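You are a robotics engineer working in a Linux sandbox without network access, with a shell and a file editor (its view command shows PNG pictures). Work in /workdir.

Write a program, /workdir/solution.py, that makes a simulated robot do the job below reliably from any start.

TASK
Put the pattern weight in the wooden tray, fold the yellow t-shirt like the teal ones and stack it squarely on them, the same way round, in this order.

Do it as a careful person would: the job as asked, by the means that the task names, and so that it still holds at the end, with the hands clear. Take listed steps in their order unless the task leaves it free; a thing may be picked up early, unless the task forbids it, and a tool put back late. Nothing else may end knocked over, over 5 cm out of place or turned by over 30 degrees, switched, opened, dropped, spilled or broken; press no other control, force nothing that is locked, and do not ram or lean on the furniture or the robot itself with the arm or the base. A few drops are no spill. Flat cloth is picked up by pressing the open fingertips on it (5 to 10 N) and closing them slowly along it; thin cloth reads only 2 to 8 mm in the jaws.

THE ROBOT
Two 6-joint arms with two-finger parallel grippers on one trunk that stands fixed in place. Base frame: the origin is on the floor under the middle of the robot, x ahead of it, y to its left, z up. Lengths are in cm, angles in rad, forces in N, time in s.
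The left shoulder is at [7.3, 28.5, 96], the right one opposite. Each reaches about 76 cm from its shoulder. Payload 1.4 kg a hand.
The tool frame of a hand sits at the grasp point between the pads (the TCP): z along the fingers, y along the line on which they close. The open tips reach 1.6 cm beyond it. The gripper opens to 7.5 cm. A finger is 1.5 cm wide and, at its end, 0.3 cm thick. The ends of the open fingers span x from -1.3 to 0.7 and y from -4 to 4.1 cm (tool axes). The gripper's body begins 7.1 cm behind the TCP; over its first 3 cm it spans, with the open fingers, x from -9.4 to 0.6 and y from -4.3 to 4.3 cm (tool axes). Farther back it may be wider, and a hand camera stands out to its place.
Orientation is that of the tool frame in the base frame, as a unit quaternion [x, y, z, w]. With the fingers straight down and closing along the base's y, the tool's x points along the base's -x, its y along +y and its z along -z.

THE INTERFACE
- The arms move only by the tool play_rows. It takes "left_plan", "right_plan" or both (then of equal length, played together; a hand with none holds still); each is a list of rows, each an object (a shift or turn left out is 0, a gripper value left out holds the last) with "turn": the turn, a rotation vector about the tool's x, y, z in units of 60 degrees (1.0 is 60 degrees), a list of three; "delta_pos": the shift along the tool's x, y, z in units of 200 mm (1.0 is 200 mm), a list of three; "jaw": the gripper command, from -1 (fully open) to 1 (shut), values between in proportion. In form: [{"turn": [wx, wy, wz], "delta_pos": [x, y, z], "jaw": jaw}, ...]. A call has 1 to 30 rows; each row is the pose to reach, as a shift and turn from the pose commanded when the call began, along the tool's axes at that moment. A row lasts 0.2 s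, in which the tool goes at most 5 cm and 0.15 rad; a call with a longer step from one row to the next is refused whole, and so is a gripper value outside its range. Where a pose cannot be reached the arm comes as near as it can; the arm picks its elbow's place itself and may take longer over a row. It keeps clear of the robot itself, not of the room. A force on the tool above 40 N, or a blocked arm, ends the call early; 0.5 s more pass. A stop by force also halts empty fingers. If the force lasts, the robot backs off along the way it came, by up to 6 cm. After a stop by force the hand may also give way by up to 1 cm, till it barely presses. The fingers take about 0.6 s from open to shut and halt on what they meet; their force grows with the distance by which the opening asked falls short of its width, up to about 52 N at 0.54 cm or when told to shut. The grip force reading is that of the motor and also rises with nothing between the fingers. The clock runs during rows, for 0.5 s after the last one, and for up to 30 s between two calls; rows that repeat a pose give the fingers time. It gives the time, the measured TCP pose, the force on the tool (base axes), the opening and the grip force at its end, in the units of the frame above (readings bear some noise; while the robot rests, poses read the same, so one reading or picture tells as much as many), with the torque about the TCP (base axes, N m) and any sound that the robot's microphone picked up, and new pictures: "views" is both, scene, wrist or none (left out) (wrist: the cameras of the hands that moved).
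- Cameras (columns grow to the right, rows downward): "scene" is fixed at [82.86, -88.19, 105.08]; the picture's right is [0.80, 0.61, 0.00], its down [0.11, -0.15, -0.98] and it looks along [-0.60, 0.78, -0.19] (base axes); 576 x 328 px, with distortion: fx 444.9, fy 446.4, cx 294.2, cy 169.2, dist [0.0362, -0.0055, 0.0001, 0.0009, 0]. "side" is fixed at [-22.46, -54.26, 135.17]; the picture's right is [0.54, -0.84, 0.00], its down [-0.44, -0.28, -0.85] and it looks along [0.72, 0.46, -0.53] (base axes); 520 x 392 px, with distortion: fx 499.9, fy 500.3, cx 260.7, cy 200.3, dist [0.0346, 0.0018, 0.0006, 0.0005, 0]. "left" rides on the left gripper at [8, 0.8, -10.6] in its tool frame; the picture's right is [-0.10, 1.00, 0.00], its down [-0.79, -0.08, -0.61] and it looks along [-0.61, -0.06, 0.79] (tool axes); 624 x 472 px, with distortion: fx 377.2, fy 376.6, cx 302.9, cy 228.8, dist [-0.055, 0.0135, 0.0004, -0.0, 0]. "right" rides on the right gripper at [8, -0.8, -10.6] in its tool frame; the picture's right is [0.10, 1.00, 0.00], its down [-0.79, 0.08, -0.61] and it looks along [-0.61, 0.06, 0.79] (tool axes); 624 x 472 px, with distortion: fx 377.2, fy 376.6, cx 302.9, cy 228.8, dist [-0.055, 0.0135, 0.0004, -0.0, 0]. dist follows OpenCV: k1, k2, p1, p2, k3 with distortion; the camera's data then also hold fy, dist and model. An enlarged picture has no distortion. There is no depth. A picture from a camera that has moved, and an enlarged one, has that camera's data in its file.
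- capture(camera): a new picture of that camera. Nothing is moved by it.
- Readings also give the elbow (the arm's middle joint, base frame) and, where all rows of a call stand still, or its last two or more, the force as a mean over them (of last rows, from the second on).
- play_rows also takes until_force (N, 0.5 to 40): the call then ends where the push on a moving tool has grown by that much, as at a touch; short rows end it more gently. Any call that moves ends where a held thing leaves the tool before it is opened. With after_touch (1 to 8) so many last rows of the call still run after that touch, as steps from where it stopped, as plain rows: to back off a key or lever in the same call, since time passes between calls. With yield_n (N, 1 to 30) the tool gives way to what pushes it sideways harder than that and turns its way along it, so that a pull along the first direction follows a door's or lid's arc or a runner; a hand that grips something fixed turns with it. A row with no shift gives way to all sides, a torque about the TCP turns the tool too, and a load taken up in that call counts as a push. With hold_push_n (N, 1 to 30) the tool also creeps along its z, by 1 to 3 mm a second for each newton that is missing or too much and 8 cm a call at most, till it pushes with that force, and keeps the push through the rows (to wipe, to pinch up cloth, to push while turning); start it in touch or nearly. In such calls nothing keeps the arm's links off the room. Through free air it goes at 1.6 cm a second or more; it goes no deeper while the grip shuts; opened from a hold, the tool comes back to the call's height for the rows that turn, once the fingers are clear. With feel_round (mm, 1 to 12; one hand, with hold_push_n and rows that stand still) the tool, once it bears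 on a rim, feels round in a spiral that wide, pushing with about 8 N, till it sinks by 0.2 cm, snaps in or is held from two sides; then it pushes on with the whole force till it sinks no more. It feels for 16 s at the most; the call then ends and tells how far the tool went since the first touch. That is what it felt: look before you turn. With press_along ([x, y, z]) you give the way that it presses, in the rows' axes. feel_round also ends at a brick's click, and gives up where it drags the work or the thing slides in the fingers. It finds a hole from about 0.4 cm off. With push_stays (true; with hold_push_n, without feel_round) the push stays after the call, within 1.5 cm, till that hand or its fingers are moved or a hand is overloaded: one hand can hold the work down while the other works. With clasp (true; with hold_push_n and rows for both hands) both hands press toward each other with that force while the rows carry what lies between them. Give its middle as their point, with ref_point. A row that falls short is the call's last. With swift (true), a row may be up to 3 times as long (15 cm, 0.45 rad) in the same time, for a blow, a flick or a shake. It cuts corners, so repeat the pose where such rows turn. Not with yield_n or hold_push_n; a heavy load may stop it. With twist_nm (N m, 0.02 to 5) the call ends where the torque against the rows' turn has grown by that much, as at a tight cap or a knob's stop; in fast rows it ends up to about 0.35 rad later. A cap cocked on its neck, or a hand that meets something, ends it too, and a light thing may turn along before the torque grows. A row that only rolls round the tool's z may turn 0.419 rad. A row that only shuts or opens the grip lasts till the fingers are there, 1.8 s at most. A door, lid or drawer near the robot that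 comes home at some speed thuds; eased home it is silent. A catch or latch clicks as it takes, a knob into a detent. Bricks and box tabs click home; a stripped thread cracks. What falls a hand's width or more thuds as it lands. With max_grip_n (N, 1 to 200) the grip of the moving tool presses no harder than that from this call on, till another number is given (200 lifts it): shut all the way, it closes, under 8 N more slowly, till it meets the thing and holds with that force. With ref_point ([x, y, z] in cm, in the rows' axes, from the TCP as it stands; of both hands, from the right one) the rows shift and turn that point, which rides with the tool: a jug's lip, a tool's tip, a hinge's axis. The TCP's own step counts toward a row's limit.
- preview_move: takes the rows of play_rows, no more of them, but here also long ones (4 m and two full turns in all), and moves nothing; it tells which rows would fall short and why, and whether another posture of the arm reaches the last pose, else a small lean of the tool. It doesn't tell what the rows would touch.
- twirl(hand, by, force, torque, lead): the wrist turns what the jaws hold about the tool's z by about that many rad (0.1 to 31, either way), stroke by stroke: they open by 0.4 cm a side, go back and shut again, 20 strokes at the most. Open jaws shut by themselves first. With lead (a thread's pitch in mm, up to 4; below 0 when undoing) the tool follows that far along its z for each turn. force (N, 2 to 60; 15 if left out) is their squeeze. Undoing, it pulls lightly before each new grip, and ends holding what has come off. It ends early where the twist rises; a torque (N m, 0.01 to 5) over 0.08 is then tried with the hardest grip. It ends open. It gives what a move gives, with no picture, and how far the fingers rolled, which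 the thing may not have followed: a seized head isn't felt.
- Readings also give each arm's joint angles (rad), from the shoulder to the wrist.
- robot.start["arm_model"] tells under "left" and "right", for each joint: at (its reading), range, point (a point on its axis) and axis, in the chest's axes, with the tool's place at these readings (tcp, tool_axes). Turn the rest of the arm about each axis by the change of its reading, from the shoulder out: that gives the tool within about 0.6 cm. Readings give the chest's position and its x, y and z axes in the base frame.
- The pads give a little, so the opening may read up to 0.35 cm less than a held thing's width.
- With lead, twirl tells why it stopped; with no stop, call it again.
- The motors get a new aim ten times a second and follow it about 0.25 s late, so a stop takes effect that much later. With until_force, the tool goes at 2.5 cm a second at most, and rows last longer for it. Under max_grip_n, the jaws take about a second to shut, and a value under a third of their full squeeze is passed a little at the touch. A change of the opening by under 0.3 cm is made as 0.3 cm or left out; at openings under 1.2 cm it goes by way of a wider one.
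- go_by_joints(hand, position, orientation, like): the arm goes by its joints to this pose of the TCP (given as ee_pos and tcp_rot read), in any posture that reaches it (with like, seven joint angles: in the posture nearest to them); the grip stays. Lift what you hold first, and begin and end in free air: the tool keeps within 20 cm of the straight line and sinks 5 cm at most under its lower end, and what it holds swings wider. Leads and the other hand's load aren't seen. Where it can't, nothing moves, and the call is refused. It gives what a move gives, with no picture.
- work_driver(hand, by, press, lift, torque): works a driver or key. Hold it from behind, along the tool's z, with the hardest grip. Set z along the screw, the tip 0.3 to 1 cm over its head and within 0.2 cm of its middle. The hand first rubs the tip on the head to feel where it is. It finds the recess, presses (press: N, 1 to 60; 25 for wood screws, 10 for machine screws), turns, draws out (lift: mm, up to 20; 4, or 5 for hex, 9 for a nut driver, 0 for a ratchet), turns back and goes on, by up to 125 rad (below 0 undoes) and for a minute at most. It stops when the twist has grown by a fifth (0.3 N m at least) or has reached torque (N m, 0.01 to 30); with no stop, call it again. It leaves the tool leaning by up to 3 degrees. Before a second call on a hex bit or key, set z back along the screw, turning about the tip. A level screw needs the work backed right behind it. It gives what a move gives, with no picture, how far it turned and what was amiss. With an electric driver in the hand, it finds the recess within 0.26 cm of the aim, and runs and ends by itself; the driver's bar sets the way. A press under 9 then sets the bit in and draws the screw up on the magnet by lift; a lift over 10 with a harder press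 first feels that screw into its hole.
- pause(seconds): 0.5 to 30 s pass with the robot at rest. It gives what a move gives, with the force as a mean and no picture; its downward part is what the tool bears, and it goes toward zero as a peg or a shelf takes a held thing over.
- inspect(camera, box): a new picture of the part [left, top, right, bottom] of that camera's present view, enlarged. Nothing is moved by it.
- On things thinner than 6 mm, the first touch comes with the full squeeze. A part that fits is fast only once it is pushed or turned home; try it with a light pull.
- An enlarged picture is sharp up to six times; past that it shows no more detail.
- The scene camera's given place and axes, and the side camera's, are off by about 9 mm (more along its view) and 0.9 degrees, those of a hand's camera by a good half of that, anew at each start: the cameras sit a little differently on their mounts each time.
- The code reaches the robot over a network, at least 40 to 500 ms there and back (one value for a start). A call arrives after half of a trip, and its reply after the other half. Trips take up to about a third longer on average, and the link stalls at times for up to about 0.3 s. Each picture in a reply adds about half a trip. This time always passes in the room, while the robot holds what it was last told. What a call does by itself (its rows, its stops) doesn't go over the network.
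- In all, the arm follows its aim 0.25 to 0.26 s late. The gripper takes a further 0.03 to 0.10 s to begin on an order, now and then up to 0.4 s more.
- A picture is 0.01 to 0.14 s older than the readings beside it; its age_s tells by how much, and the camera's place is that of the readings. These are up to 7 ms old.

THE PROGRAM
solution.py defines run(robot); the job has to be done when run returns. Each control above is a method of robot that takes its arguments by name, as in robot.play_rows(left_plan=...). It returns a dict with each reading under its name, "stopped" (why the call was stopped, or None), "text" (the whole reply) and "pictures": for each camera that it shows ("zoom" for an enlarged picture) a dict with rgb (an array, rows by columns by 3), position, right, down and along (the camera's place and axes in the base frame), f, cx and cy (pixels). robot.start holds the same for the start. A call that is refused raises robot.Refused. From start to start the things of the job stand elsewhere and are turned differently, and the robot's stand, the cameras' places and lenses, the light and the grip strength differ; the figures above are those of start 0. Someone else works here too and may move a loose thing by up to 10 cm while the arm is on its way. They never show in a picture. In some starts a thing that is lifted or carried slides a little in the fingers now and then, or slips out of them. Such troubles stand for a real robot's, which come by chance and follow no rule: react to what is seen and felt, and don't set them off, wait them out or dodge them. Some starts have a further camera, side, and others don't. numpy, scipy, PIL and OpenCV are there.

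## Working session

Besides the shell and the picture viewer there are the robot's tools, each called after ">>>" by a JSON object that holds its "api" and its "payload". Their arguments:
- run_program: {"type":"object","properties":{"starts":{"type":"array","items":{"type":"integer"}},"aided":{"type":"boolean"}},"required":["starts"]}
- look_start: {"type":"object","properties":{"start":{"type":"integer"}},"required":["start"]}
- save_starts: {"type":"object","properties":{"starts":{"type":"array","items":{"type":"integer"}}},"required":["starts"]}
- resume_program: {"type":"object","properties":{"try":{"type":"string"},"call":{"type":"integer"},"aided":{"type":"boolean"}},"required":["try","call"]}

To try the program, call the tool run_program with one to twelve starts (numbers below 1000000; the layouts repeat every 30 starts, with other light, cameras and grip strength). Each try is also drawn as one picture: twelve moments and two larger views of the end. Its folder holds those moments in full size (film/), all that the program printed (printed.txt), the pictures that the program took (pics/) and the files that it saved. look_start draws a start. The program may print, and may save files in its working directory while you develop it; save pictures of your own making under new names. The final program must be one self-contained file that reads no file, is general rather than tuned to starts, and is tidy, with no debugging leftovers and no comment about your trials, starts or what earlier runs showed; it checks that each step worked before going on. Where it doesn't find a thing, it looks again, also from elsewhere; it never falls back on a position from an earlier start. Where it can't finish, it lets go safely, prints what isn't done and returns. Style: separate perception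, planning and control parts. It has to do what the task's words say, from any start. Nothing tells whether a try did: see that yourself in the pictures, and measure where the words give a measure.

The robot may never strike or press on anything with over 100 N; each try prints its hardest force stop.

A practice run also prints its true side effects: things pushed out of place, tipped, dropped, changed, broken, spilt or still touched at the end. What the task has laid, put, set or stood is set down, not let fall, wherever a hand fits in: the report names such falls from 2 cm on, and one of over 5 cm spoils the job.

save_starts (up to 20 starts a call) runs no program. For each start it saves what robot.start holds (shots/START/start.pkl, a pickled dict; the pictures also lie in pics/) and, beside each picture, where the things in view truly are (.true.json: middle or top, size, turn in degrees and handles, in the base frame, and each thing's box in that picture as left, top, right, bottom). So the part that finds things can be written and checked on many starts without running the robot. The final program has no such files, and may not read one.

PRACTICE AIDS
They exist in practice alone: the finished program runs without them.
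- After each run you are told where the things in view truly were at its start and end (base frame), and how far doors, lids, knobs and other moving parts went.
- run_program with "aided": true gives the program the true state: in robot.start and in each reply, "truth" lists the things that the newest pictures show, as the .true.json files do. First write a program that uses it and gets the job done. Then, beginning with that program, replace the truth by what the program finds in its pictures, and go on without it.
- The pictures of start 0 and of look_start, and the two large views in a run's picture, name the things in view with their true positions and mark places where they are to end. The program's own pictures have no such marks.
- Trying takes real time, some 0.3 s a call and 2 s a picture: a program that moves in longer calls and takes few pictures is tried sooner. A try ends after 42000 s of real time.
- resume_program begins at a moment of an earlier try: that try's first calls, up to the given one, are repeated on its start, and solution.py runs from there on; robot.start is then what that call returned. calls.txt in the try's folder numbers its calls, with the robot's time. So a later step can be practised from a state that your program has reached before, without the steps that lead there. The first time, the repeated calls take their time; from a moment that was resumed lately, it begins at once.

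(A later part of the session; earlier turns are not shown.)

```bash
cd /workdir/dev; cat src/h_job.py src/i_spread.py src/e_shirt.py; cat harness.py | head -120
```

```text
# ======================================================================================
# The job
# ======================================================================================

class Bench:
    """The robot at its table: looks around, and knows where the things last stood."""

    def __init__(self, robot):
        self.arms = Arms(robot)
        self.eyes = self.reach = self.viewpoints = None
        self.table = self.tray = self.pile = self.weight = self.cloth = self.site = None

    def survey(self):
        """Look over the whole table, calibrate the arms on these pictures and find the things."""
        arms, views = self.arms, []
        arms.rest()
        for postures in SURVEY:
            arms.travel({hand: mirrored(hand, posture) for hand, posture in zip(HANDS, postures)},
                        JAW_OPEN, settle=4, views='wrist')
            arms.learn_friction()
            views += [arms.view(hand) for hand in HANDS]
        arms.rest()
        self.settle_in(views)

    def settle_in(self, views):
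        self.eyes = Eyes(views)
        self.reach = self.arms.reach = Reach(self.eyes.models)
        chart = TableMap([self.eyes.prepare(view) for view in views], Frame(np.array([50.0, -8.0]), 0.0), (96, 156), 3, 1.0)
        self.weight = find_weight(chart)
        cloth, teal = find_cloth(chart, [(self.weight, WEIGHT_RADIUS + 0.5)]), find_teal(chart)
        self.cloth = Patch(chart, cloth)
        self.table = find_table(chart, self.cloth.middle)
        self.tray = find_tray(chart, self.table)
        self.pile = fit_box(chart.outline(teal))
        self.viewpoints = Viewpoints(self.eyes, self.has_room)

    def has_room(self, points):
        """Whether these points of a hand stay over the part of the table that is in use, and off the trunk."""
        local = self.table.local(points[:, :2])
        ends = self.table.local([self.tray.frame.origin, self.pile.frame.origin])[:, 1]
        return bool(local[:, 0].max() < 55 and ends.min() - 30 < local[:, 1].min() and local[:, 1].max() < ends.max() + 20
                    and points[:, 0].min() > 14)

    def let_go(self):
        """Open the hands that are down at the table and raise them."""
        arms = self.arms
        low = [hand for hand in HANDS if arms.tip(hand)[2] < TABLE_Z + 12]
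        if low:
            arms.jaws(low, JAW_OPEN, settle=1)
            arms.pose.update({hand: self.reach.pose(hand, arms.aim[hand]) for hand in low})
            arms.shift(low, 12 * UP)
        if arms.adrift:
            arms.rest()

    def photograph(self, centre, radius, count, hands=HANDS):
        """Views of a disc on the table, taken with one hand at a time."""
        chosen, views = self.viewpoints.choose(centre, radius, count, hands), []
        for hand in sorted(hands, key=lambda hand: -length(self.arms.aim[hand] - REST[hand])):
            postures = [q for who, q in chosen if who == hand]
            while postures:
                self.arms.rest([other_hand(hand)])
                postures.sort(key=lambda q: length(q - self.arms.aim[hand]))
                self.arms.travel({hand: postures.pop(0)}, JAW_OPEN, settle=4, views='wrist')
                views.append(self.eyes.prepare(self.arms.view(hand)))
        return views

    def chart(self, centre, radius, count, height, scale=5, hands=HANDS):
        views = self.photograph(centre, radius, count, hands)
        return TableMap(views, Frame(np.array(centre, float), self.table.angle), (2 * radius + 12,) * 2, scale, height)

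    def see_cloth(self, centre, radius, count, height=0.8):
        """The yellow shirt's patch, sought ever more widely until the whole of it is seen."""
        for _ in range(4):
            chart = self.chart(centre, radius, count, height, 6 if radius < 35 else 3)
            mask = find_cloth(chart, [(self.weight, WEIGHT_RADIUS + 1)])
            if mask is not None:
                self.cloth = Patch(chart, mask)
                inside = np.pad(chart.seen[1:-1, 1:-1], 1) | (self.table.local(chart.places)[..., 0] < 0)
                if (grown(mask, 2) & ~inside).sum() < 4 * chart.scale:
                    return self.cloth
                centre = self.cloth.middle
            radius, count = radius + (6 if mask is not None else 18), count + 2
        raise Unfinished('the yellow t-shirt is lost from sight')


class WeightStep:
    """Puts the pattern weight in the tray, by way of a spot in the middle if no arm reaches both."""
    EASY_TILT, MOST_TILT = 0.5, 0.73
    TRAY_FLOOR, TRAY_RIM = 0.5, 2.2
    GRIP_HEIGHT, CARRY_HEIGHT, USUAL_SAG = 0.25, 1.5, 1.0

    def __init__(self, bench):
        self.bench, self.arms, self.reach = bench, bench.arms, bench.reach

    def run(self):
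        bench = self.bench
        for _ in range(8):
            if bench.tray.distance(bench.weight) < -WEIGHT_RADIUS:
                return
            try:
                self.move_on()
            except Blocked:
                bench.let_go()
            self.look_again()
        raise Unfinished('the pattern weight is not in the tray')

    def look_again(self):
        bench = self.bench
        for radius, count in ((16, 3), (30, 6), (45, 10)):
            chart = bench.chart(bench.weight, radius, count, 1.0, 4)
            weight = find_weight(chart)
            if weight is not None:
                bench.weight = weight
                if length(weight - bench.tray.frame.origin) > 8:
                    chart = bench.chart(bench.tray.frame.origin, 20, 3, 1.0, 4)
                bench.tray = find_tray(chart, bench.table) or bench.tray
                return
        raise Unfinished('the pattern weight is lost from sight')

    def strain(self, hand, tilt, height, place):
        return self.reach.strains({hand: Pose(at_height(place, height), outward(hand, place), tilt)}).max()

    def tilts(self, hand, place):
        """The tilts with which this hand can work at this place while the other one rests."""
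        return {tilt for tilt in np.arange(-0.4, self.MOST_TILT, 0.02) if not any(self.strain(hand, tilt, height, place) for height in (0, 5))}

    def move_on(self):
        """Carry the weight to the tray, or to where it can be taken anew for that."""
        bench = self.bench
        terrain = Terrain(bench.table, [(bench.cloth.distance, 7.0), (bench.pile.distance, 4.2), (bench.tray.distance, self.TRAY_RIM)])
        handover = terrain.handover(bench.weight)
        spots = bench.tray.frame.world([(x * (bench.tray.size[0] / 2 - 5.5), 0) for x in (0, -1, 1)])
        options = []
        for hand in HANDS:
            taking = self.tilts(hand, bench.weight)
            for goals in (spots, [handover] * (length(handover - bench.weight) > 6)):
                ways = [(abs(tilt) + 0.03 * length(goal - goals[0]), tilt, goal) for goal in goals for tilt in taking & self.tilts(hand, goal)]
                if ways:
                    cost, tilt, goal = min(ways, key=lambda way: way[0])
                    places, heights = terrain.route(bench.weight, goal, functools.partial(self.strain, hand, tilt, 2.0))
                    cost += self.EASY_TILT * (goals is not spots) + 0.15 * max(heights.max() - self.TRAY_RIM, 0)
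                    options.append((cost, hand, tilt, places, heights, goals is spots))
        if not options:
            raise Unfinished('the pattern weight or its tray is out of reach')
        _, hand, tilt, *way = min(options, key=lambda option: option[0])
        if self.pick_up(hand, tilt):
            self.carry(hand, *way)

    def sight(self, hand):
        """The hand's present picture as a map of what lies around its fingers."""
        view = self.bench.eyes.prepare(self.arms.view(hand))
        return TableMap([view], Frame(self.arms.tip(hand)[:2], 0.0), (30, 30), 8, 0.7)

    def pick_up(self, hand, tilt):
        bench, arms = self.bench, self.arms

        def above(height):
            return {hand: Pose(at_height(bench.weight, height), outward(hand, bench.weight), tilt)}

        arms.rest([other_hand(hand)])
        arms.go(above(12), JAW_OPEN)
        for height in (8.0, 4.5):
            for _ in range(3):
                arms.glide([above(height)], settle=3, views='wrist')
                seen = find_weight(self.sight(hand))
                if seen is None:
                    return False
                moved, bench.weight = length(seen - bench.weight), seen
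                if moved < 1.2:
                    break
        arms.glide([above(self.GRIP_HEIGHT)], 6.0, settle=2)
        arms.jaws([hand], 0.0, settle=1)
        if self.holds(hand):
            return True
        bench.let_go()
        return False

    def holds(self, hand):
        return abs(self.arms.opening(hand) - 2 * WEIGHT_RADIUS + 0.2) < 0.7

    def carry(self, hand, places, heights, into_tray):
        bench, arms = self.bench, self.arms
        held, grip = arms.pose[hand], arms.tip(hand)[2] - TABLE_Z

        def over(place, height):
            return {hand: Pose(at_height(place, grip + height), outward(hand, place), held.tilt)}

        track = [over(place, height + self.CARRY_HEIGHT) for place, height in zip(places, heights)]
        sag = self.USUAL_SAG
        arms.glide([shifted(track[0], sag * UP)], 6.0)
        for first in range(0, len(track), 6):
            bench.weight = arms.tip(hand)[:2]
            if not self.holds(hand):
                return bench.let_go()
            sag = np.clip((sag + arms.pose[hand].tip[2] - arms.tip(hand)[2]) / 2, 0.5, 2.0)
            arms.follow([shifted(poses, sag * UP) for poses in track[first:first + 6]])
        floor = self.TRAY_FLOOR if into_tray else 0.0
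        if into_tray and not self.is_over_tray(hand):
            back = np.flatnonzero(heights == heights.min())[-1]
            arms.follow([shifted(poses, sag * UP) for poses in track[back:][::-1]])
            places, floor = places[:back + 1], 0.0
        bench.weight = places[-1]
        arms.glide([over(places[-1], floor - 0.25)], 4.0, settle=1)
        return bench.let_go()

    def is_over_tray(self, hand):
        """Whether there is wood all around the held weight, as far as the hand's camera sees."""
        self.arms.play({hand: [self.arms.aim[hand]]}, settle=1, views='wrist')
        chart = self.sight(hand)
        near = chart.seen & (np.linalg.norm(chart.places - self.arms.tip(hand)[:2], axis=-1) < 4.0)
        return is_bare(chart.tones)[near].sum() < 0.1 * near.sum() + 1


class SpreadStep:
    """Lays the shirt out flat and face down with its collar toward the robot, hanging it by each end in turn."""
    OPENING, INSET = 4.0, 1.3
    HEM_DROP, SHOULDER_DROP, CLEARANCE = 37.3, 34.2, 4.0
    HEAP_AREA, ROUGH_FIT, GOOD_FIT = 450.0, 42.0, 58.0
    ROUNDS = 20

    def __init__(self, bench):
        self.bench, self.arms, self.reach, self.hands = bench, bench.arms, bench.reach, ClothHands(bench.arms)
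        self.site = bench.site
        self.middle = self.site.world((PATTERN.LENGTH / 2, 0))

    def run(self):
        """Gives how the shirt lies once it is ready to be folded."""
        held = None
        for tried in range(self.ROUNDS):
            patch = self.bench.see_cloth(*((self.middle, 26, 5) if held else (self.bench.cloth.middle, 18, 3)))
            lie = Lie.fitted(patch, self.site.angle + math.pi)
            if held == 'hem' and self.is_ready(lie, tried / self.ROUNDS):
                return lie
            try:
                held = self.lay_again(lie, held)
            except Blocked:
                self.hands.put_down(self.middle)
                held = None
        raise Unfinished('the yellow t-shirt would not lie flat')

    def is_ready(self, lie, patience):
        """Whether the shirt lies smooth and face down with both sleeves showing; more is let pass as patience runs out."""
        sleeves = min(lie.extent(side, 21, 29)[1] for side in (1, -1))
        return (lie.score > 72 - 15 * patience and lie.cover() > 0.98 and lie.creases() < 0.01 + 0.1 * patience
                and sleeves > 15.5 - 4 * patience and abs(wrap(lie.frame.angle - math.pi - self.site.angle)) < 0.2 and not lie.is_face_up())

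    def lay_again(self, lie, held):
        """Hang the shirt by the end that was not held last, and lay it; gives the end that is held now."""
        end = 'hem' if held == 'shoulders' else 'shoulders'
        patch = lie.patch
        if lie.score > (self.ROUGH_FIT if held == 'hem' else self.GOOD_FIT):
            places = [lie.hem_corner(side) if end == 'hem' else lie.shoulder(side) for side in (-1, 1)]
            if lie.score > self.GOOD_FIT:
                grips = dict(zip(HANDS, places[::-1] if lie.is_face_up() else places))
            else:
                grips = uncrossed(places)
        elif held and patch.area > self.HEAP_AREA:
            grips = uncrossed(end_corners(patch, self.site.angle + (end == 'shoulders') * math.pi))
        else:
            end, grips = 'shoulders', dict(zip(HANDS, far_corners(patch)))
        if abs(pair_frame(grips).angle) > 1.7:
            grips = self.hand_over(grips)
        span = self.take(grips)
        self.push_out(span) if end == 'hem' else self.drag_in(span, held is None)
        return end

    def take(self, grips):
        """Pinch the cloth near a place per hand and lift it a little."""
        bench = self.bench
        on_table = bench.table.local(bench.cloth.chart.places)[..., 0] > 1.5
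        places = {hand: bench.cloth.inner_point(place, self.INSET, on_table) for hand, place in grips.items()}
        angle = pair_frame(places).angle
        poses = pinch_poses(self.reach, places, angle + math.pi / 2, 1.2 if abs(angle) < 1 else 0.3)
        poses = self.hands.pinch(poses, self.OPENING, dict.fromkeys(HANDS, bench.cloth.middle), 10.0)
        span = Span(poses)
        span.width = max(span.width - 0.5, 18)
        self.hands.carry([shifted(poses, 5 * UP)], 25)
        return span

    def hand_over(self, grips):
        """Turn two places that the arms would have to cross for until they lie one behind the other; gives them then."""
        span = self.take({other_hand(hand): place for hand, place in grips.items()})
        turn = 1.45 if span.frame.local(self.bench.cloth.middle)[0] < 0 else -1.45
        spot = Frame(np.array([max(44, self.bench.table.origin[0] + 15), np.clip(self.middle[1] + 3, -6, 6)]), turn)
        halfway = Frame(spot.origin + (3, -9), (span.frame.angle + turn) / 2)
        self.hands.carry([span.loosely_at(between(halfway, spot, share), height) for share, height in ((0, 14), (0.6, 8), (0.9, 2), (1, 0))],
                         25, settle=1)
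        grips = {other_hand(hand): self.arms.tip(hand)[:2] for hand in HANDS}
        self.hands.release(HANDS, self.OPENING)
        self.bench.see_cloth(spot.origin, 18, 3)
        return grips

    def drag_in(self, span, from_heap):
        """Lay the shirt from far to near, its hem first."""
        drop = self.SHOULDER_DROP
        last = span.limit(self.reach, self.site, np.arange(PATTERN.LENGTH - drop - 3 * from_heap, 15, 0.5), 0, 0.45)
< truncated lines 299-352 >
...ns."""
        points, normals = patch.rim(1.0)
        middle = np.array([0.55 * self.LENGTH, 0.0])

        def best_of(angles, centre, offsets):
            grid = np.array(list(itertools.product(offsets, repeat=2)))
            results = []
            for angle in angles:
                frame = Frame(centre, angle)
                scores = self.agreement(frame.local(points) + middle - grid[:, None], normals @ rot_z(angle)[:2, :2]).sum(1)
                results.append((scores.max(), angle, frame.world(grid[scores.argmax()])))
            return sorted(results, key=lambda result: -result[0])

        rough = best_of(angles, patch.middle, np.arange(-9, 9.1, 1.0))[:4]
        fine = [best_of(angle + np.radians(np.arange(-4, 5)), centre, np.arange(-1.25, 1.3, 0.25))[0] for _, angle, centre in rough]
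        score, angle, centre = max(fine, key=lambda result: result[0])
        return Frame(Frame(centre, angle).world(-middle), angle), score


PATTERN = Pattern()


def far_corners(patch):
    """Two points of a heap that stick out and lie far apart, the sharper one first."""
    points, _ = patch.rim(0.5)
    kernel = disc(3.5 * patch.chart.scale)
    sharp = 0.5 - patch.chart.sample(cv2.filter2D(patch.mask.astype(np.float32), -1, kernel / kernel.sum()), points)
    score = np.linalg.norm(points[:, None] - points, axis=-1) + 25 * (sharp[:, None] + sharp)
    return points[sorted(np.unravel_index(score.argmax(), score.shape), key=lambda k: -sharp[k])]


def end_corners(patch, angle):
    """The two corners of the straightest edge that faces about this way, the left one first."""
    points, normals = patch.rim(0.5)
    edges = []
    for turn in np.radians(np.arange(-45, 46, 3)):
        behind = (points @ heading(angle + turn)).max() - points @ heading(angle + turn)
        support = np.exp(-(behind / 1.6) ** 2) * np.clip(normals @ heading(angle + turn), 0, 1) ** 4
        edges.append((support.sum() * math.cos(0.8 * turn), angle + turn))
    local = Frame(patch.middle, max(edges)[1]).local(points)
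    behind = local[:, 0].max() - local[:, 0]
    return points[[np.argmax(side * local[:, 1] - 0.9 * behind - np.maximum(behind - 5, 0)) for side in (1, -1)]]


def find_neckline(views, top, height, width):
    """Looks for the dark arc of a front neckline near a frame on a shirt's top edge that points out of the collar.

    The arc is so wide a line. Gives how dark it is, and the frame that fits it best.
    """
    chart = TableMap(views, Frame(top.world((-4, 0)), top.angle), (20, 20), 8, height)
    shifts = np.array(list(itertools.product(np.arange(-2.5, 2.6, 0.25), repeat=2)))
    turns = np.radians([-12, 0, 12])
    arc = np.array([[(-0.5, 0) - headings(np.radians(np.arange(-70, 71, 5))) * (np.array([6.2, 5.0]) + beside) @ rot_z(turn)[:2, :2].T
                     for beside in (-width, 0, width)] for turn in turns])
    places = top.world(shifts[:, None, None, None] + arc)
    results = []
    for layer, weight in zip(chart.layers, chart.weights):
        light = chart.sample(ndimage.gaussian_filter(layer[..., 2], width * chart.scale / 4), places)
        clear = chart.sample((weight > 0) & ~is_bare(layer), places).min(2) > 0.9
        darker = np.minimum(light[:, :, 0], light[:, :, 2]) - light[:, :, 1]
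        scores = (np.clip(darker, -0.05, 0.08) * clear).mean(-1)
        shift, turn = np.unravel_index(scores.argmax(), scores.shape)
        results.append((scores.max(), Frame(top.world(shifts[shift]), top.angle + turns[turn])))
    return max(results, key=lambda result: result[0])


class Lie:
    """How the shirt lies: its patch, the pattern's frame on it, and the length of outline that the pattern explains."""
    BODY = np.array(list(itertools.product(np.arange(1.5, 33, 1.5), np.arange(-11, 11.1, 1.0))))
    MIDDLE = np.array(list(itertools.product(np.arange(4, 32, 0.5), np.arange(-10, 10.1, 0.25))))
    NECKLINE = 0.042

    def __init__(self, patch, frame, score=0.0):
        self.patch, self.frame, self.score = patch, frame, score
        self.along, self.across = heading(frame.angle), heading(frame.angle + math.pi / 2)

    @classmethod
    def fitted(cls, patch, expected):
        """With its collar in about the expected direction, unless another fits much better."""
        fits = [PATTERN.fit(patch, expected + np.radians(np.arange(*turns, 6))) for turns in ((-48, 49), (54, 307))]
        return cls(patch, *fits[int(fits[1][1] > fits[0][1] + 12)])

    def cover(self):
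        """The share of the pattern's body on which there is cloth."""
        return float((self.patch.distance(self.frame.world(self.BODY)) < 0).mean())

    def creases(self):
        """The share of the body on which narrow shades show creases."""
        chart, places = self.patch.chart, self.frame.world(self.MIDDLE)
        shades, weights = [], []
        for layer, weight in zip(chart.layers, chart.weights):
            fine, coarse = (ndimage.gaussian_filter(layer[..., 2], width * chart.scale) for width in (0.25, 0.9))
            shades.append(np.abs(chart.sample(fine - coarse, places)))
            weights.append(chart.sample(weight * ndimage.minimum_filter(weight > 0, 4 * chart.scale), places))
        return float((weighted_median(np.array(shades), np.array(weights)) > 0.05).mean())

    def extent(self, side, first, last):
        """The outermost point on one side within a stretch of the pattern's length, as its x and its distance from the middle."""
        local = self.frame.local(self.patch.outline) * (1, side)
        return local[np.argmax(local[:, 1] - 100 * ((local[:, 0] < first) | (local[:, 0] > last)))]

    def neckline(self):
        top = Frame(self.frame.world((PATTERN.LENGTH, 0)), self.frame.angle)
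        return find_neckline(self.patch.chart.views, top, 0.6, 0.5)[0]

    def is_face_up(self):
        return self.neckline() > self.NECKLINE

    def corner(self, start, end, side, reach, inset):
        """From a place of the pattern on toward one end of the cloth and then toward one side, keeping so far inside."""
        place = self.patch.exit(self.frame.world(start), end * self.along, 24) - inset[0] * end * self.along
        return self.patch.exit(place, side * self.across, reach) - inset[1] * side * self.across

    def hem_corner(self, side, inset=(1.2, 1.6)):
        return self.corner((19, 10.5 * side), -1, side, 7, inset)

    def shoulder(self, side):
        return self.corner((26, 9.5 * side), 1, side, 3.5, (1.3, 1.6))


def collar_darkness(views, box, height):
    """How plainly a neckline shows at the front end of a folded shirt."""
    return find_neckline(views, Frame(box.frame.world((PILE_SIZE[0] / 2 - 0.3, 0)), box.frame.angle), height, 0.8)[0]


def turned_to_collar(views, outline, height, expected):
    """The box of a folded shirt, pointing to the end where its collar shows; in doubt, in the expected direction."""
    boxes = [square_up(outline, expected + quarter * math.pi / 2) for quarter in range(4)]
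    return max(boxes, key=lambda box: collar_darkness(views, box, height) + 0.008 * math.cos(box.frame.angle - expected))


# ---- development harness (not part of the final program) ----
import pickle, time, traceback, json, os
np.set_printoptions(precision=1, suppress=True, linewidth=200)
LAYOUT={(52.6, -12.9): 0, (48.0, -8.1): 1, (53.7, -11.4): 2, (51.2, -7.0): 3, (35.7, 31.7): 4, (57.3, -4.3): 5, (55.1, 7.0): 6, (35.6, -0.3): 7, (41.2, -18.2): 8, (35.4, -7.8): 9, (40.2, -7.5): 10, (46.4, -7.7): 11, (52.1, -7.2): 12, (56.8, -6.1): 13, (49.8, -4.9): 14, (41.9, -11.3): 15, (46.1, -3.0): 16, (47.7, -18.1): 17, (53.0, -20.6): 18, (45.9, -5.0): 19, (39.4, -9.4): 20, (48.7, 0.9): 21, (49.3, -9.4): 22, (35.7, 27.2): 23, (43.2, -4.5): 24, (53.9, -4.4): 25, (51.4, -0.3): 26, (59.3, 6.5): 27, (56.9, -11.8): 28, (60.3, -8.5): 29}
class DEV:
    f = None; t0 = time.time(); n = 0; truth = {}; nchart = 0; bench = None; tag = ''
def log(*a):
    if DEV.f is None: DEV.f = open('log.txt', 'w')
    print(*a, file=DEV.f, flush=True)
def note_truth(r):
    for t in r.get('truth') or []:
        if 'centre' in t: DEV.truth[t['name'] + ('0' if 'teal' in t['name'] and t['centre'][2] < 76 else '')] = t
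def rgb_of(t):
    g = t[..., 2]; return np.clip(np.exp(np.stack([g - t[..., 1], g, g + t[..., 0]], -1)) * 190 - 8, 0, 255).astype(np.uint8)
def caller():
    st = [f.name for f in traceback.extract_stack()]
    skip = {'caller', 'call', 'send', 'play', 'run', 'take', '<module>', '_run_code', '_run_module_as_main', 'main', '_take', '<lambda>', 'devrun'}
    return '/'.join([s for s in st if s not in skip][-3:])
_take = Arms.take
def take(self, r):
    ts = self.reply['time_s']; _take(self, r); DEV.n += 1; note_truth(r); s = ''
    for h in HANDS:
        if h in getattr(DEV, 'moved', HANDS):
            p, R = self.reach.models[h].tool(self.aim[h], 0); p = p + TIP_Z * R[:, 2]
            s += f" |{h[0]} {self.tip(h) - (0, 0, 74)} e{self.tip(h) - p} F{np.round(r[h + '_ft_force']).astype(int)} w{r[h + '_gripper_width']:.2f}"
    if len(getattr(DEV, 'moved', HANDS)) == 2: s += ' g%.0f' % arm_gap(self.q)
    extra = [l for l in r['text'].split('\n') if any(w in l for w in ('out of reach', 'leant', 'sound', 'heard'))]
    log(f"{DEV.n} t{r['time_s']:.0f} +{r['time_s'] - ts:.1f} R{time.time() - DEV.t0:.0f} {caller()}{s}", r['stopped'] or '', *extra)
Arms.take = take
_send = Arms.send
def send(self, rows, options):
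    DEV.moved = list(rows[0][0]); _send(self, rows, options)
Arms.send = send
def slim(v):
    return dict(hand=v.hand, q=v.q, way=v.way, other_q=v.other_q, jpg=cv2.imencode('.png', v.rgb)[1], lens=v.lens, dist=v.dist, mount=v.mount, place=v.place, axes=v.axes, free=np.packbits(v.free) if v.free is not None else None)
def dump_chart(ch, tag):
    DEV.nchart += 1; name = f'ch{DEV.nchart:02d}_{tag}'
    cv2.imwrite(name + '.png', rgb_of(ch.tones))
    pickle.dump(dict(views=[slim(v) for v in ch.views], frame=(ch.frame.origin, ch.frame.angle), shape=ch.shape, scale=ch.scale, height=ch.height, truth=dict(DEV.truth), call=DEV.n, whites=DEV.bench.eyes.whites), open(name + '.pkl', 'wb'))
    log('CHART', name, 'call', DEV.n)
_settle = Bench.settle_in
def settle_in(self, views):
    DEV.bench = self
    pickle.dump([slim(v) for v in views], open('survey.pkl', 'wb'))
    _settle(self, views); dump_chart(self.cloth.chart, 'survey') if 0 else None
    log('misfit', self.eyes.misfit, 'friction', [np.degrees(f).round(2).tolist() for f in self.arms.friction.values()], 'options', len(self.viewpoints.options))
    log('weight', self.weight, DEV.truth.get('pattern weight', {}).get('centre'), 'tray', self.tray, 'table', self.table)
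Bench.settle_in = settle_in
def devrun(robot, body):
    note_truth(robot.start)
    y = DEV.truth.get('yellow t-shirt'); DEV.layout = y and LAYOUT.get(tuple(y['centre'][:2]))
    try: body(robot)
    except Exception:
        log(traceback.format_exc()); print(traceback.format_exc()[-200:])
    print('real %.0f' % (time.time() - DEV.t0))
def dry(robot): return type(robot).__name__ == 'Fake'
def shirt_truth():
    t = DEV.truth.get('yellow t-shirt'); return t and (t['lies_open'], round(t['top_z'] - 74, 1))
def restore(robot):
    import base64, zlib
    S = pickle.loads(zlib.decompress(base64.b64decode(STATE))); b = DEV.bench = Bench(robot); e = b.eyes = Eyes.__new__(Eyes); e.__dict__.update(S['eyes'])
    e.models = {h: ArmModel(h) for h in HANDS}
    for h, f in zip(HANDS, S['friction']): e.models[h].__dict__.update(S['models'][h]); b.arms.friction[h] = f
    b.reach = b.arms.reach = Reach(e.models); b.table = Frame(*S['table']); b.tray, b.pile = (Box(Frame(*S[k][:2]), S[k][2]) for k in ('tray', 'pile'))
    b.weight = b.tray.frame.origin; b.viewpoints = Viewpoints(e, b.has_room)
    for h in HANDS:
        b.arms.restart(h); b.arms.anchor(h)
    return b
def snap(tag, centre=(46, -2), half=26, cam='scene'):
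    robot = DEV.bench.arms.robot
    if dry(robot): return
    if not hasattr(DEV, 'cam'): DEV.cam = robot.capture(camera=cam)['pictures'][cam]; DEV.ns = 0
    c = DEV.cam; d = at_height(centre, 6) - c['position']; z = d @ c['along']; u, v = c['cx'] + c['f'] * (d @ c['right']) / z, c['cy'] + c['f'] * (d @ c['down']) / z; r = c['f'] * half / z
    H, W = c['rgb'].shape[:2]
    rep = robot.inspect(camera=cam, box=[int(max(u - r, 0)), int(max(v - 0.55 * r, 0)), int(min(u + r, W - 1)), int(min(v + 0.55 * r, H - 1))])
    DEV.ns += 1; cv2.imwrite(f'sn{DEV.ns:02d}_{tag}.png', rep['pictures']['zoom']['rgb'][..., ::-1])
def face_truth():
    t = DEV.truth.get('yellow t-shirt'); return t and 'own_corners' in t and round(cv2.contourArea(np.array(t['own_corners'], np.float32)[:, :2].copy(), True))
def teal():
    return ' '.join('%s(%.1f %.1f %.0f)' % (k[-1], *t['centre'][:2], t['yaw'] + 90) for k, t in sorted(DEV.truth.items()) if 'teal' in k)
def show(p): return {h[0]: (q.tip[:2], np.degrees(q.angles()).round().astype(int)) for h, q in p.items()}
_see = Bench.see_cloth
def see_cloth(self, *a, **k):
    c = _see(self, *a, **k); dump_chart(c.chart, traceback.extract_stack()[-2].name[:5]); log('LOOK', shirt_truth(), face_truth(), 'area', round(c.area)); return c
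Bench.see_cloth = see_cloth
_pinch = ClothHands.pinch
def pinch(self, poses, *a, **k):
    log('PINCH', show(poses)); json.dump([p.tip[:2].tolist() for p in poses.values()], open(f'mk{DEV.nchart:02d}_{DEV.n}.json', 'w')); return _pinch(self, poses, *a, **k)
ClothHands.pinch = pinch
_binit = Blocked.__init__
def binit(self, *a): log('BLOCKED', *a, caller()); _binit(self, *a)
Blocked.__init__ = binit
_plan = Pusher.plan
def plan(self, start, miss, crowding):
    p = _plan(self, start, miss, crowding); log('PLAN', start.origin, round(math.degrees(start.angle)), 'miss %.1f' % miss(state_of(start)), [(s.hand[0], int(s.quarter), float(s.offset), float(s.distance)) for s in p], teal()); return p
Pusher.plan = plan
_ready = SpreadStep.is_ready
def is_ready(self, lie, pat):
    r = _ready(self, lie, pat); log('LIE', r, lie.frame.origin, round(math.degrees(lie.frame.angle)), round(lie.score), round(lie.cover(), 2), 'cr %.3f nk %.3f' % (lie.creases(), lie.neckline()), [lie.extent(s, 21, 29) for s in (1, -1)]); return r
SpreadStep.is_ready = is_ready
def profile(lie):
    L = lie.frame.local(lie.patch.outline); out = []
    for x in (2, 6, 12, 18, 22, 26, 30, 33, 35):
        m = np.abs(L[:, 0] - x) < 0.4; out.append('%d:%.1f/%.1f' % (x, -L[m, 1].min(), L[m, 1].max()) if m.any() else '')
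    log('PROFILE', L[:, 0].min().round(1), L[:, 0].max().round(1), *out)
_roll = FoldStep.roll_collar
def roll_collar(self, strip): profile(strip); return _roll(self, strip)
FoldStep.roll_collar = roll_collar
_draw = StackStep.draw_on
def draw_on(self, packet): log('PACKET', packet.frame.origin, round(math.degrees(packet.frame.angle)), packet.size, 'PILE', self.bench.pile.frame.origin, round(math.degrees(self.bench.pile.frame.angle)), self.bench.pile.size, teal()); return _draw(self, packet)
StackStep.draw_on = draw_on
```

```bash
cd /workdir/dev; sed -n 76,103p src/i_spread.py; sed -n 1,32p src/e_shirt.py; sed -n 6,45p src/f_shirt.py; cat t19.py lays.py
```

```text
                         25, settle=1)
        grips = {other_hand(hand): self.arms.tip(hand)[:2] for hand in HANDS}
        self.hands.release(HANDS, self.OPENING)
        self.bench.see_cloth(spot.origin, 18, 3)
        return grips

    def drag_in(self, span, from_heap):
        """Lay the shirt from far to near, its hem first."""
        drop = self.SHOULDER_DROP
        last = span.limit(self.reach, self.site, np.arange(PATTERN.LENGTH - drop - 3 * from_heap, 15, 0.5), 0, 0.45)
        first = span.limit(self.reach, self.site, np.arange(last + drop + 12, 20, -1.0), drop + self.CLEARANCE, 1.45)
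        self.lay(span, first, last, drop)

    def push_out(self, span):
        """Lay the shirt from near to far, its collar first."""
        drop = self.HEM_DROP
        last = span.limit(self.reach, self.site, np.arange(drop, 20, -0.5), 0, 0.72)
        first = span.limit(self.reach, self.site, np.arange(21 - self.site.origin[0], 15, 1.0), drop + self.CLEARANCE, 1.0)
        self.lay(span, first, last, drop)

    def lay(self, span, first, last, drop):
        site, top, way = self.site, drop + self.CLEARANCE, np.sign(last - first)
        start = Frame(site.world((first, 0)), site.angle)
        self.hands.carry([span.loosely_at(between(span.frame, start, 0.4), 0.6 * top), span.at(site, first, top)], 35, settle=1)
        self.hands.stretch(span, site, first, top)
        path = [(first + 0.5 * way, drop + 1), (first + 3 * way, drop - 3), (last - 2.5 * way, 1.5), (last, 0.0)]
        self.hands.carry([span.at(site, along, height) for along, height in path], 25, settle=1)
        self.hands.release(HANDS, self.OPENING)


# ======================================================================================
# Perception: how the shirt lies
# ======================================================================================

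class Pattern:
    """The flat t-shirt: x runs from the hem's middle to the collar, y across."""
    LENGTH, HALF_WIDTH = 38.5, 13.5
    HEM, ARMPIT, CUFF, SLEEVE_TIP, SHOULDER, NECK = np.array(
        [(0, HALF_WIDTH), (22.8, HALF_WIDTH), (22.3, 17.6), (29.0, 21.3), (34.7, 11.0), (LENGTH, 3.8)])
    SCALE, ORIGIN = 4, np.array([-25.0, -45.0])

    def __init__(self):
        half = np.array([self.HEM, self.ARMPIT, self.CUFF, self.SLEEVE_TIP, self.SHOULDER, self.NECK])
        self.outline = np.vstack([half, half[::-1] * (1, -1)])
        mask = np.zeros((85 * self.SCALE, 90 * self.SCALE), np.uint8)
        cv2.fillPoly(mask, [np.round((self.outline - self.ORIGIN)[:, ::-1] * self.SCALE).astype(np.int32)], 1)
        beyond = (ndimage.distance_transform_edt(1 - mask) - ndimage.distance_transform_edt(mask)) / self.SCALE
        slope = np.dstack(np.gradient(ndimage.gaussian_filter(beyond, 1.5)))
        self.field = np.dstack([beyond, slope / (np.linalg.norm(slope, axis=-1, keepdims=True) + 1e-6)])

    def lookup(self, points):
        """For points in the pattern's frame: how far outside its outline, and the outline's normal."""
        cells = np.clip(np.round((points - self.ORIGIN) * self.SCALE).astype(int), 0, np.array(self.field.shape[:2]) - 1)
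        found = self.field[cells[..., 0], cells[..., 1]]
        return found[..., 0], found[..., 1:]

    def agreement(self, points, normals):
        """How well outline points follow the pattern's; those inside it may be folds and cost nothing."""
        beyond, own = self.lookup(points)
        along = np.clip((own * normals).sum(-1), 0, 1) ** 6

def pinch_poses(reach, places, closing, slack):
    """Poses that pinch at a place per hand and close along a direction, as far as the slack lets them turn."""
    options = []
    for tilt in (0.0, 0.3, 0.6):
        wanted = {}
        for hand, place in places.items():
            turn = np.clip(closing_yaw(hand, place, closing) - outward(hand, place), -slack, slack)
            wanted[hand] = Pose(at_height(place, 0.0), outward(hand, place) + turn, tilt)
        poses = reach.settle(wanted, Reach.LEVEL)
        if poses:
            flaw = 8 * max(max(abs(pose.lean) for pose in poses.values()) - 0.06, 0) + max(4.5 - reach.gap(poses), 0)
            if flaw == 0:
                return poses
            options.append((flaw + tilt, poses))
    if not options:
        raise Blocked('the cloth is out of reach')
    return min(options, key=lambda option: option[0])[1]


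def single_pinch(reach, places, closing):
    """The pose of the hand that best closes along a direction, at the first of these places where one can."""
    for place in places:
        options = []
        for hand in HANDS:
            poses = reach.settle({hand: Pose(at_height(place, 0.0), closing_yaw(hand, place, closing))}, Reach.LEVEL)
            if poses and abs(poses[hand].lean) < 0.1:
                askew = abs(wrap(poses[hand].yaw + math.pi / 2 - closing, math.pi))
                options.append((2 * askew + abs(poses[hand].tilt) + 0.02 * reach_distance(hand, place), poses))
        if options:
            return min(options, key=lambda option: option[0])[1]
    raise Blocked('the cloth is out of reach')


def pair_frame(places):
    """The frame midway between a place per hand, turned so that the left hand's lies to its left."""
    left, right = places['left'][:2], places['right'][:2]
    return Frame((left + right) / 2, wrap(bearing(left - right) - math.pi / 2))


from lays import *
R=Reach({h:ArmModel(h) for h in HANDS});P=Pusher(R);rng=np.random.default_rng(0)
def slide(F,miss,cr):
    s='';t0=time.time()
    for i in range(16):
        st=P.plan(F,miss,cr) if miss(state_of(F))>0.6 else []
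        if not st: break
        try: rows=P.rows(F,st[0])
        except Blocked: s+='X';break
        n=math.ceil((st[0].distance+P.GIVE+P.RUN_UP)/1.2)+1;s+=st[0].hand[0]+str(st[0].quarter)+('!' if len(rows)<n else '')
        F=P.outcome(F,st[0]);F=Frame(F.origin+rng.normal(size=2)*0.4,F.angle+rng.normal()*0.008*st[0].distance)
    return F,'%s %.1f %.0fs'%(s,miss(state_of(F)),time.time()-t0)
for k in map(int,sys.argv[1:]):
    t,tr,p=scene(k);s=choose_site(t,[tr,p]);pk=Box(Frame(s.world((31.8,0)),s.angle),np.array([19,17.4]));goal=Frame(s.world((11,0)),s.angle)
    F,a=slide(p.frame,miss_of(goal,0.8,0.08),crowding_of(t,p.frame,[tr,pk]));F,b=slide(F,miss_of(p.frame,1.2,0.1),crowding_of(t,p.frame,[tr]));print(k,a,'|',b,flush=True)
from ld import *
def layouts():
    if os.path.exists('st/layouts.pkl'): return pickle.load(open('st/layouts.pkl','rb'))
    out={}
    for k in range(30):
        T={}
        for f in glob.glob(f'../shots/{k}/**/*.true.json',recursive=True):
            J=json.load(open(f));J=J if isinstance(J,list) else J.get('things',J)
            for t in J:
                if 'centre' in t: T[t['name']+('0' if 'teal' in t['name'] and t['centre'][2]<76 else '')]=t
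        out[k]=T
    pickle.dump(out,open('st/layouts.pkl','wb'));return out
def scene(k):
    T=layouts()[k];tr=T['wooden tray'];a=wrap(math.radians(tr['yaw']+90),math.pi);c=np.array(tr['centre'][:2])
    p=T.get('folded teal t-shirt') or T['folded teal t-shirt0']
    return Frame(heading(a)*(c@heading(a)-22),a),Box(Frame(c,a),TRAY_SIZE),Box(Frame(np.array(p['centre'][:2]),wrap(math.radians(p['yaw']+90))),np.array([18.4,16.8]))
if __name__=='__main__':
    for k in range(30):
        try: t,tr,p=scene(k)
        except KeyError as e: print(k,'missing',e);continue
        s=choose_site(t,[tr,p]);print(k,'e%.0f'%length(t.origin),round(math.degrees(t.angle)),'tray',tr.frame.origin,'pile',p.frame.origin,round(math.degrees(p.frame.angle)),'site',s.origin,round(math.degrees(s.angle)),'far %.1f'%max(reach_distance(h,s.world((37.4,12*SIDE[h]))) for h in HANDS))
```

```bash
cd /workdir/dev; cat src/d_map.py
```

```text
# ======================================================================================
# Perception: the table seen from above, and the things on it
# ======================================================================================

def log_tones(rgb):
    """Per pixel: redness, yellowness and brightness, as logarithms."""
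    red, green, blue = np.moveaxis(np.log(rgb.astype(np.float32) + 8), -1, 0)
    return np.stack([red - green, green - blue, green], -1)


def table_tone(views, gripper):
    """The commonest light colour in one camera's views, which is the table's."""
    pixels = np.vstack([view.rgb[::4, ::4][~gripper[::4, ::4]] for view in views])
    tones = log_tones(pixels[(pixels.max(1) < 250) & (pixels[:, 1] > 0.6 * np.median(pixels[:, 1]))])
    counts, reds, yellows = np.histogram2d(tones[:, 0], tones[:, 1], bins=100, range=[[-0.5, 0.7]] * 2)
    i, j = np.unravel_index(ndimage.gaussian_filter(counts, 1.5).argmax(), counts.shape)
    return np.median(tones[np.abs(tones[:, :2] - (reds[i], yellows[j])).max(1) < 0.05], axis=0)


def is_yellow(tones):
    red, yellow = tones[..., 0], tones[..., 1]
    return (yellow > 0.3) & (yellow > 1.8 * red) & ((yellow > 0.42) | (red > 0.085))


def is_wood(tones):
    return (tones[..., 0] > 0.14) & (tones[..., 1] < 1.8 * tones[..., 0])


def is_teal(tones):
    return tones[..., 0] < -0.19


def is_bare(tones):
    return (np.abs(tones[..., 0]) < 0.09) & (tones[..., 1] < 0.35) & (tones[..., 2] > -1.0)


def disc(radius):
    size = 2 * int(round(radius)) + 1
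    return cv2.getStructuringElement(cv2.MORPH_ELLIPSE, (size, size))


def opened(mask, radius):
    return cv2.morphologyEx(mask.astype(np.uint8), cv2.MORPH_OPEN, disc(radius)) > 0


def closed(mask, radius):
    return cv2.morphologyEx(mask.astype(np.uint8), cv2.MORPH_CLOSE, disc(radius)) > 0


def grown(mask, radius):
    return cv2.dilate(mask.astype(np.uint8), disc(radius)) > 0


def blobs(mask):
    """The connected parts of a mask with their holes filled, the largest first."""
    labels, _ = ndimage.label(mask)
    sizes = np.bincount(labels.ravel())[1:]
    return [ndimage.binary_fill_holes(labels == k + 1) for k in np.argsort(-sizes)[:12]]


class Eyes:
    """Turns raw views into located ones, with colours relative to the table and the robot masked out."""

    def __init__(self, views):
        self.models, self.grippers, self.misfit = calibrate(views)
        self.whites = {hand: table_tone([view for view in views if view.hand == hand], self.grippers[hand])
                       for hand in HANDS}
        self.mounts = {view.hand: self.models[view.hand].mount(view) for view in views}
        self.lenses = {view.hand: view.lens for view in views}

    def prepare(self, view):
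        self.models[view.hand].locate(view)
        view.tones = log_tones(view.rgb) - self.whites[view.hand]
        hidden = grown(self.grippers[view.hand], 7).astype(np.uint8)
        other = other_hand(view.hand)
        for centre, radius in zip(arm_balls(other, view.other_q + self.models[other].offset), BALL_RADII):
            ahead = (centre - view.place) @ view.axes[:, 2]
            if ahead > radius:
                cv2.circle(hidden, view.project(centre).astype(int).tolist(), int(view.lens[0, 0] * (radius + 2) / ahead), 1, -1)
        view.free = hidden == 0
        return view


class TableMap:
    """Views laid onto a level plane and merged; rows run against local x, columns against local y."""

    def __init__(self, views, frame, size, scale, height):
        self.views, self.frame, self.scale, self.height = views, frame, scale, height
        self.shape = int(size[0] * scale), int(size[1] * scale)
        self.places = self.world(np.moveaxis(np.indices(self.shape), 0, -1))
        points = np.dstack([self.places, np.full(self.shape, TABLE_Z + height)])
        self.layers, self.weights = map(np.array, zip(*(self.lay(view, points) for view in views)))
        self.seen = self.weights.sum(0) > 0
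        self.tones = np.dstack([weighted_median(self.layers[..., k], self.weights) for k in range(3)])
        self.tones[~self.seen] = (0, 0, -3)

    @staticmethod
    def lay(view, points):
        pixels = view.project(points).astype(np.float32)
        distance = np.linalg.norm(points - view.place, axis=-1)
        steep = (view.place[2] - points[..., 2]) / distance
        free = cv2.remap(view.free.astype(np.uint8), pixels, None, cv2.INTER_NEAREST)
        weight = free * np.clip(steep - 0.45, 0, 1) ** 2 * 50 / distance
        return cv2.remap(view.tones, pixels, None, cv2.INTER_LINEAR), weight.astype(np.float32)

    def world(self, cells):
        return self.frame.world((np.array(self.shape) / 2 - cells) / self.scale)

    def cells(self, places):
        return np.array(self.shape) / 2 - self.frame.local(places) * self.scale

    def sample(self, image, places):
        cells = np.moveaxis(self.cells(places), -1, 0)
        return ndimage.map_coordinates(image.astype(np.float32), cells, order=1, mode='nearest')

    def area(self, mask):
        return mask.sum() / self.scale ** 2

    def depth(self, mask):
        """The distance from the mask's outline, positive inside it."""
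        inside, outside = (cv2.distanceTransform(m.astype(np.uint8), cv2.DIST_L2, 0) for m in (mask, ~mask))
        return np.where(mask, inside - 0.5, 0.5 - outside) / self.scale

    def outline(self, mask):
        contours, _ = cv2.findContours(mask.astype(np.uint8), cv2.RETR_EXTERNAL, cv2.CHAIN_APPROX_NONE)
        return self.world(max(contours, key=len)[:, 0, ::-1])

    def covered(self, frame, size):
        """The cells within a rectangle."""
        return (np.abs(frame.local(self.places)) <= np.array(size) / 2).all(-1)


def weighted_median(values, weights):
    order = np.argsort(values, axis=0)
    share = np.cumsum(np.take_along_axis(weights, order, 0), axis=0)
    middle = np.argmax(share >= share[-1] / 2, axis=0)[None]
    return np.take_along_axis(values, np.take_along_axis(order, middle, 0), 0)[0]


@dataclass
class Box:
    """A rectangle on the table: its middle and direction, and its length and width."""
    frame: Frame
    size: np.ndarray

    def corners(self):
        return self.frame.world(np.array([[1, 1], [1, -1], [-1, -1], [-1, 1]]) * self.size / 2)

    def distance(self, places):
        beyond = np.abs(self.frame.local(places)) - self.size / 2
        return np.linalg.norm(np.maximum(beyond, 0), axis=-1) + np.minimum(beyond.max(-1), 0)


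class Patch:
    """An area of any shape on a map."""

    def __init__(self, chart, mask):
        self.chart, self.mask = chart, mask
        self.depth, self.outline = chart.depth(mask), chart.outline(mask)
        self.middle, self.area = chart.places[mask].mean(0), chart.area(mask)

    def distance(self, places):
        return -self.chart.sample(self.depth, places)

    def rim(self, spacing):
        """Evenly spaced points of the smoothed outline, and its outward normals there."""
        line = ndimage.gaussian_filter1d(self.outline, 0.25 * self.chart.scale, axis=0, mode='wrap')
        run = np.concatenate([[0], np.cumsum(np.linalg.norm(np.diff(line, axis=0), axis=1))])
        points = np.column_stack([np.interp(np.arange(0, run[-1], spacing), run, line[:, i]) for i in (0, 1)])
        normals = (np.roll(points, -1, 0) - np.roll(points, 1, 0))[:, ::-1] * (1, -1)
        normals /= np.linalg.norm(normals, axis=1, keepdims=True) + 1e-9
        return points, normals * np.sign((normals * (points - self.middle)).sum())

    def exit(self, start, direction, reach=16.0):
        """The last place within the patch on a line from the start; the start itself if there is none."""
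        places = start + np.arange(0, reach, 0.1)[:, None] * direction
        inside = np.flatnonzero(self.distance(places) < 0)
        return places[inside[-1]] if len(inside) else np.array(start)

    def inner_point(self, wanted, depth, allowed=True):
        """The allowed place nearest to the wanted one that lies at least so deep within the patch."""
        depths = np.where(allowed, self.depth, -1)
        places = self.chart.places[depths >= min(depth, depths.max())]
        return places[np.linalg.norm(places - wanted, axis=1).argmin()]


def fit_box(outline):
    """The rectangle whose sides best follow an outline; its length is the longer side."""
    middle, size, angle = cv2.minAreaRect(outline.astype(np.float32))

    def box_of(v):
        return Box(Frame(v[:2], v[2]), v[3:])

    fits = [optimize.least_squares(lambda v: box_of(v).distance(outline), [*middle, math.radians(angle) + turn, *size],
                                   loss='cauchy', f_scale=0.3) for turn in (0.0, 0.4, -0.4)]
    box = box_of(min(fits, key=lambda fit: fit.cost).x)
    if box.size[1] > box.size[0]:
        box = Box(Frame(box.frame.origin, box.frame.angle + math.pi / 2), box.size[::-1])
    return box


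def find_table(chart, anchor):
    """The table's top as a frame on its front edge that points away from the robot."""
    bare = opened(is_bare(chart.tones), 2 * chart.scale)
    top = max(blobs(bare)[:3], key=lambda blob: chart.sample(chart.depth(blob), anchor[None])[0])
    floor = grown(opened(is_wood(chart.tones) & ~top, 1.5 * chart.scale), 2 * chart.scale)
    edge = chart.outline(top)
    edge = edge[(chart.sample(floor, edge) > 0.5) & (np.linalg.norm(edge, axis=1) < 75)]
    angles = np.radians(np.arange(-70, 70, 0.5))
    votes = [np.histogram(edge @ heading(angle), bins=np.arange(-20, 60, 0.5))[0] for angle in angles]
    i, j = np.unravel_index(ndimage.gaussian_filter(np.array(votes, float), 1).argmax(), np.shape(votes))
    return Frame(heading(angles[i]) * (-19.75 + 0.5 * j), angles[i])


TRAY_SIZE = np.array([19.0, 12.0])


def find_tray(chart, table):
    """The dark reddish rectangle of the tray's size with bare table around it, or None."""
    wood = is_wood(chart.tones) & (chart.tones[..., 2] < -0.4) & (table.local(chart.places)[..., 0] > 1)
    found = []
    for blob in blobs(opened(wood, 0.8 * chart.scale)):
        around = grown(blob, 3 * chart.scale) & ~grown(blob, chart.scale)
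        if 100 < chart.area(blob) < 320 and is_bare(chart.tones)[around].mean() > 0.4:
            hull = cv2.convexHull(np.argwhere(blob)[:, ::-1].astype(np.int32))
            box = fit_box(chart.outline(cv2.fillConvexPoly(np.zeros(chart.shape, np.uint8), hull, 1)))
            red, yellow, _ = np.median(chart.tones[blob], axis=0)
            if 8 < box.size[1] < 15 and 11 < box.size[0] < 22:
                found.append((0.01 * np.abs(box.size - TRAY_SIZE).sum() + yellow - 2 * red, box))
    return min(found, key=lambda option: option[0])[1] if found else None


WEIGHT_RADIUS = 2.4


def find_weight(chart):
    """The middle of the round brass thing of the weight's size, or None."""
    red, yellow = chart.tones[..., 0], chart.tones[..., 1]
    brass = closed(is_yellow(chart.tones), 0.4 * chart.scale).astype(np.float32)
    reach = int(4 * chart.scale)
    radius = np.linalg.norm(np.indices((2 * reach + 1,) * 2) - reach, axis=0) / chart.scale

    def ring(image, inner, outer):
        band = ((radius >= inner) & (radius < outer)).astype(np.float32)
        return cv2.filter2D(image, -1, band / band.sum())

    rim = ring(brass, WEIGHT_RADIUS - 0.6, WEIGHT_RADIUS)
    score = rim + 0.5 * ring(brass, 0, WEIGHT_RADIUS - 0.6) - ring(brass, WEIGHT_RADIUS + 0.1, WEIGHT_RADIUS + 0.9)
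    score[(ring(red + 0.5 * yellow, 0, 2.0) < 0.4) | (rim < 0.6)] = 0
    while score.max() > 0.95:
        place = chart.world(np.array(np.unravel_index(score.argmax(), score.shape)))
        if gloss(chart.views, place) > 0.29:
            return place
        score[np.linalg.norm(chart.places - place, axis=-1) < 2 * WEIGHT_RADIUS] = 0
    return None


def gloss(views, place):
    """How steeply the brightness changes around this place: much on turned brass, little on matt things."""
    chart = TableMap(views, Frame(place, 0.0), (5, 5), 8, 1.0)
    inner = np.linalg.norm(chart.places - place, axis=-1) < 1.7
    slopes = [chart.scale * np.hypot(*np.gradient(layer[..., 2]))[inner].mean()
              for layer, weight in zip(chart.layers, chart.weights) if weight[inner].min() > 0]
    return np.median(slopes) if slopes else 0.0


PILE_SIZE, PILE_HEIGHT = np.array([19.2, 17.3]), 4.0


def square_up(outline, angle):
    """The rectangle round an outline whose length lies about in this direction."""
    box = fit_box(outline)
    frame = Frame(box.frame.origin, angle + wrap(box.frame.angle - angle, math.pi / 2))
    low, high = np.percentile(frame.local(outline), [2, 98], axis=0)
    return Box(Frame(frame.world((low + high) / 2), frame.angle), high - low)


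def find_teal(chart):
    found = blobs(opened(is_teal(chart.tones), 0.6 * chart.scale))
    return found[0] if found and chart.area(found[0]) > 200 else None


def find_cloth(chart, leave_out=()):
    """The mask of the yellow shirt, or None."""
    yellow = is_yellow(chart.tones)
    for place, radius in leave_out:
        yellow &= np.linalg.norm(chart.places - place, axis=-1) > radius
    found = blobs(opened(closed(yellow, 0.3 * chart.scale), 0.4 * chart.scale))
    return found[0] if found and chart.area(found[0]) > 120 else None
```

```bash
cd /workdir/runs; for d in 027_*; do echo $d; grep -E "body/glide|body/jaws" $d/log.txt | cut -c1-130; done; cat ../dev/ed.py; grep -n "def \|^class " ../dev/src/b_kin.py
```

```text
027_start0
22 t83 +3.0 R81 body/glide/follow |r [ 53.  -58.1   3.5] e[ 0.  -0.1  1.5] F[-3  1  6] w7.50 
23 t87 +4.4 R89 body/glide/follow |r [ 41.4 -48.7   3.8] e[ 2.5 -1.9  1.8] F[ 3 -3  3] w7.50 
027_start1
027_start18
22 t74 +2.6 R75 body/glide/follow |r [ 53.1 -58.5   3. ] e[ 0.4 -0.1  2.5] F[-6  4  9] w4.00 
23 t75 +1.7 R78 body/jaws |r [ 53.3 -59.1   3. ] e[ 0.6 -0.6  2.5] F[-6  3  8] w0.00 
24 t79 +4.1 R84 body/glide/follow |r [ 40.7 -48.9   3.4] e[ 2.  -1.7  1.4] F[ 5 -4  2] w0.00 
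25 t81 +1.5 R87 body/jaws |r [ 40.6 -48.6   3.4] e[ 2.  -1.4  1.4] F[ 4 -2  3] w4.00 
027_start25
22 t72 +2.5 R74 body/glide/follow |r [ 56.2 -52.6   2.8] e[ 0.1 -0.5  1.8] F[-6  1  7] w7.50 
23 t76 +3.7 R81 body/glide/follow |r [ 45.5 -42.8   3.3] e[ 3.5 -1.9  2.3] F[ 4 -3  5] w7.49 
027_start26
22 t73 +2.5 R76 body/glide/follow |r [ 49.6 -48.7   2.7] e[ 0.3 -0.4  1.7] F[-3  1 11] w0.00 
23 t76 +3.7 R83 body/glide/follow |r [ 39.5 -39.    3.3] e[ 4.3 -2.   2.3] F[ 4 -3  6] w0.00 
027_start8
22 t71 +2.4 R67 body/glide/follow |r [ 52.3 -52.9   2.7] e[ 0.3 -0.3  2.7] F[-2  1 11] w7.51 
23 t75 +3.7 R74 body/glide/follow |r [ 42.5 -44.    3.1] e[ 4.6 -2.6  3.1] F[ 4 -3  6] w7.48 
def sub(f,a,b,n=1):
    s=open(f).read(); assert a in s,(f,a); open(f,'w').write(s.replace(a,b,n))
def between(f,a,b,new):
    s=open(f).read(); i=s.index(a); j=s.index(b,i) if b else len(s); open(f,'w').write(s[:i]+new+s[j:])
20:def other_hand(hand):
24:def rot_x(a):
29:def rot_y(a):
34:def rot_z(a):
39:def rot_vec(vector):
43:def turn_between(first, second):
48:def heading(angle):
52:def headings(angles):
56:def bearing(vector):
60:def length(vector):
64:def unit(vector):
68:def wrap(angle, period=2 * math.pi):
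72:def ease(s):
76:def at_height(xy, height):
82:class Frame:
87:    def world(self, local):
90:    def local(self, world):
94:def arm_points(hand, q):
106:def forward(hand, q):
110:def inverse(hand, place, axes):
128:def joint_margins(q):
132:def read_joints(reply, hand):
143:def arm_balls(hand, q):
149:def ball_gaps(left, right):
154:def arm_gap(joints):
158:def body_gap(balls):
168:def lowest_point(balls, first=0):
```

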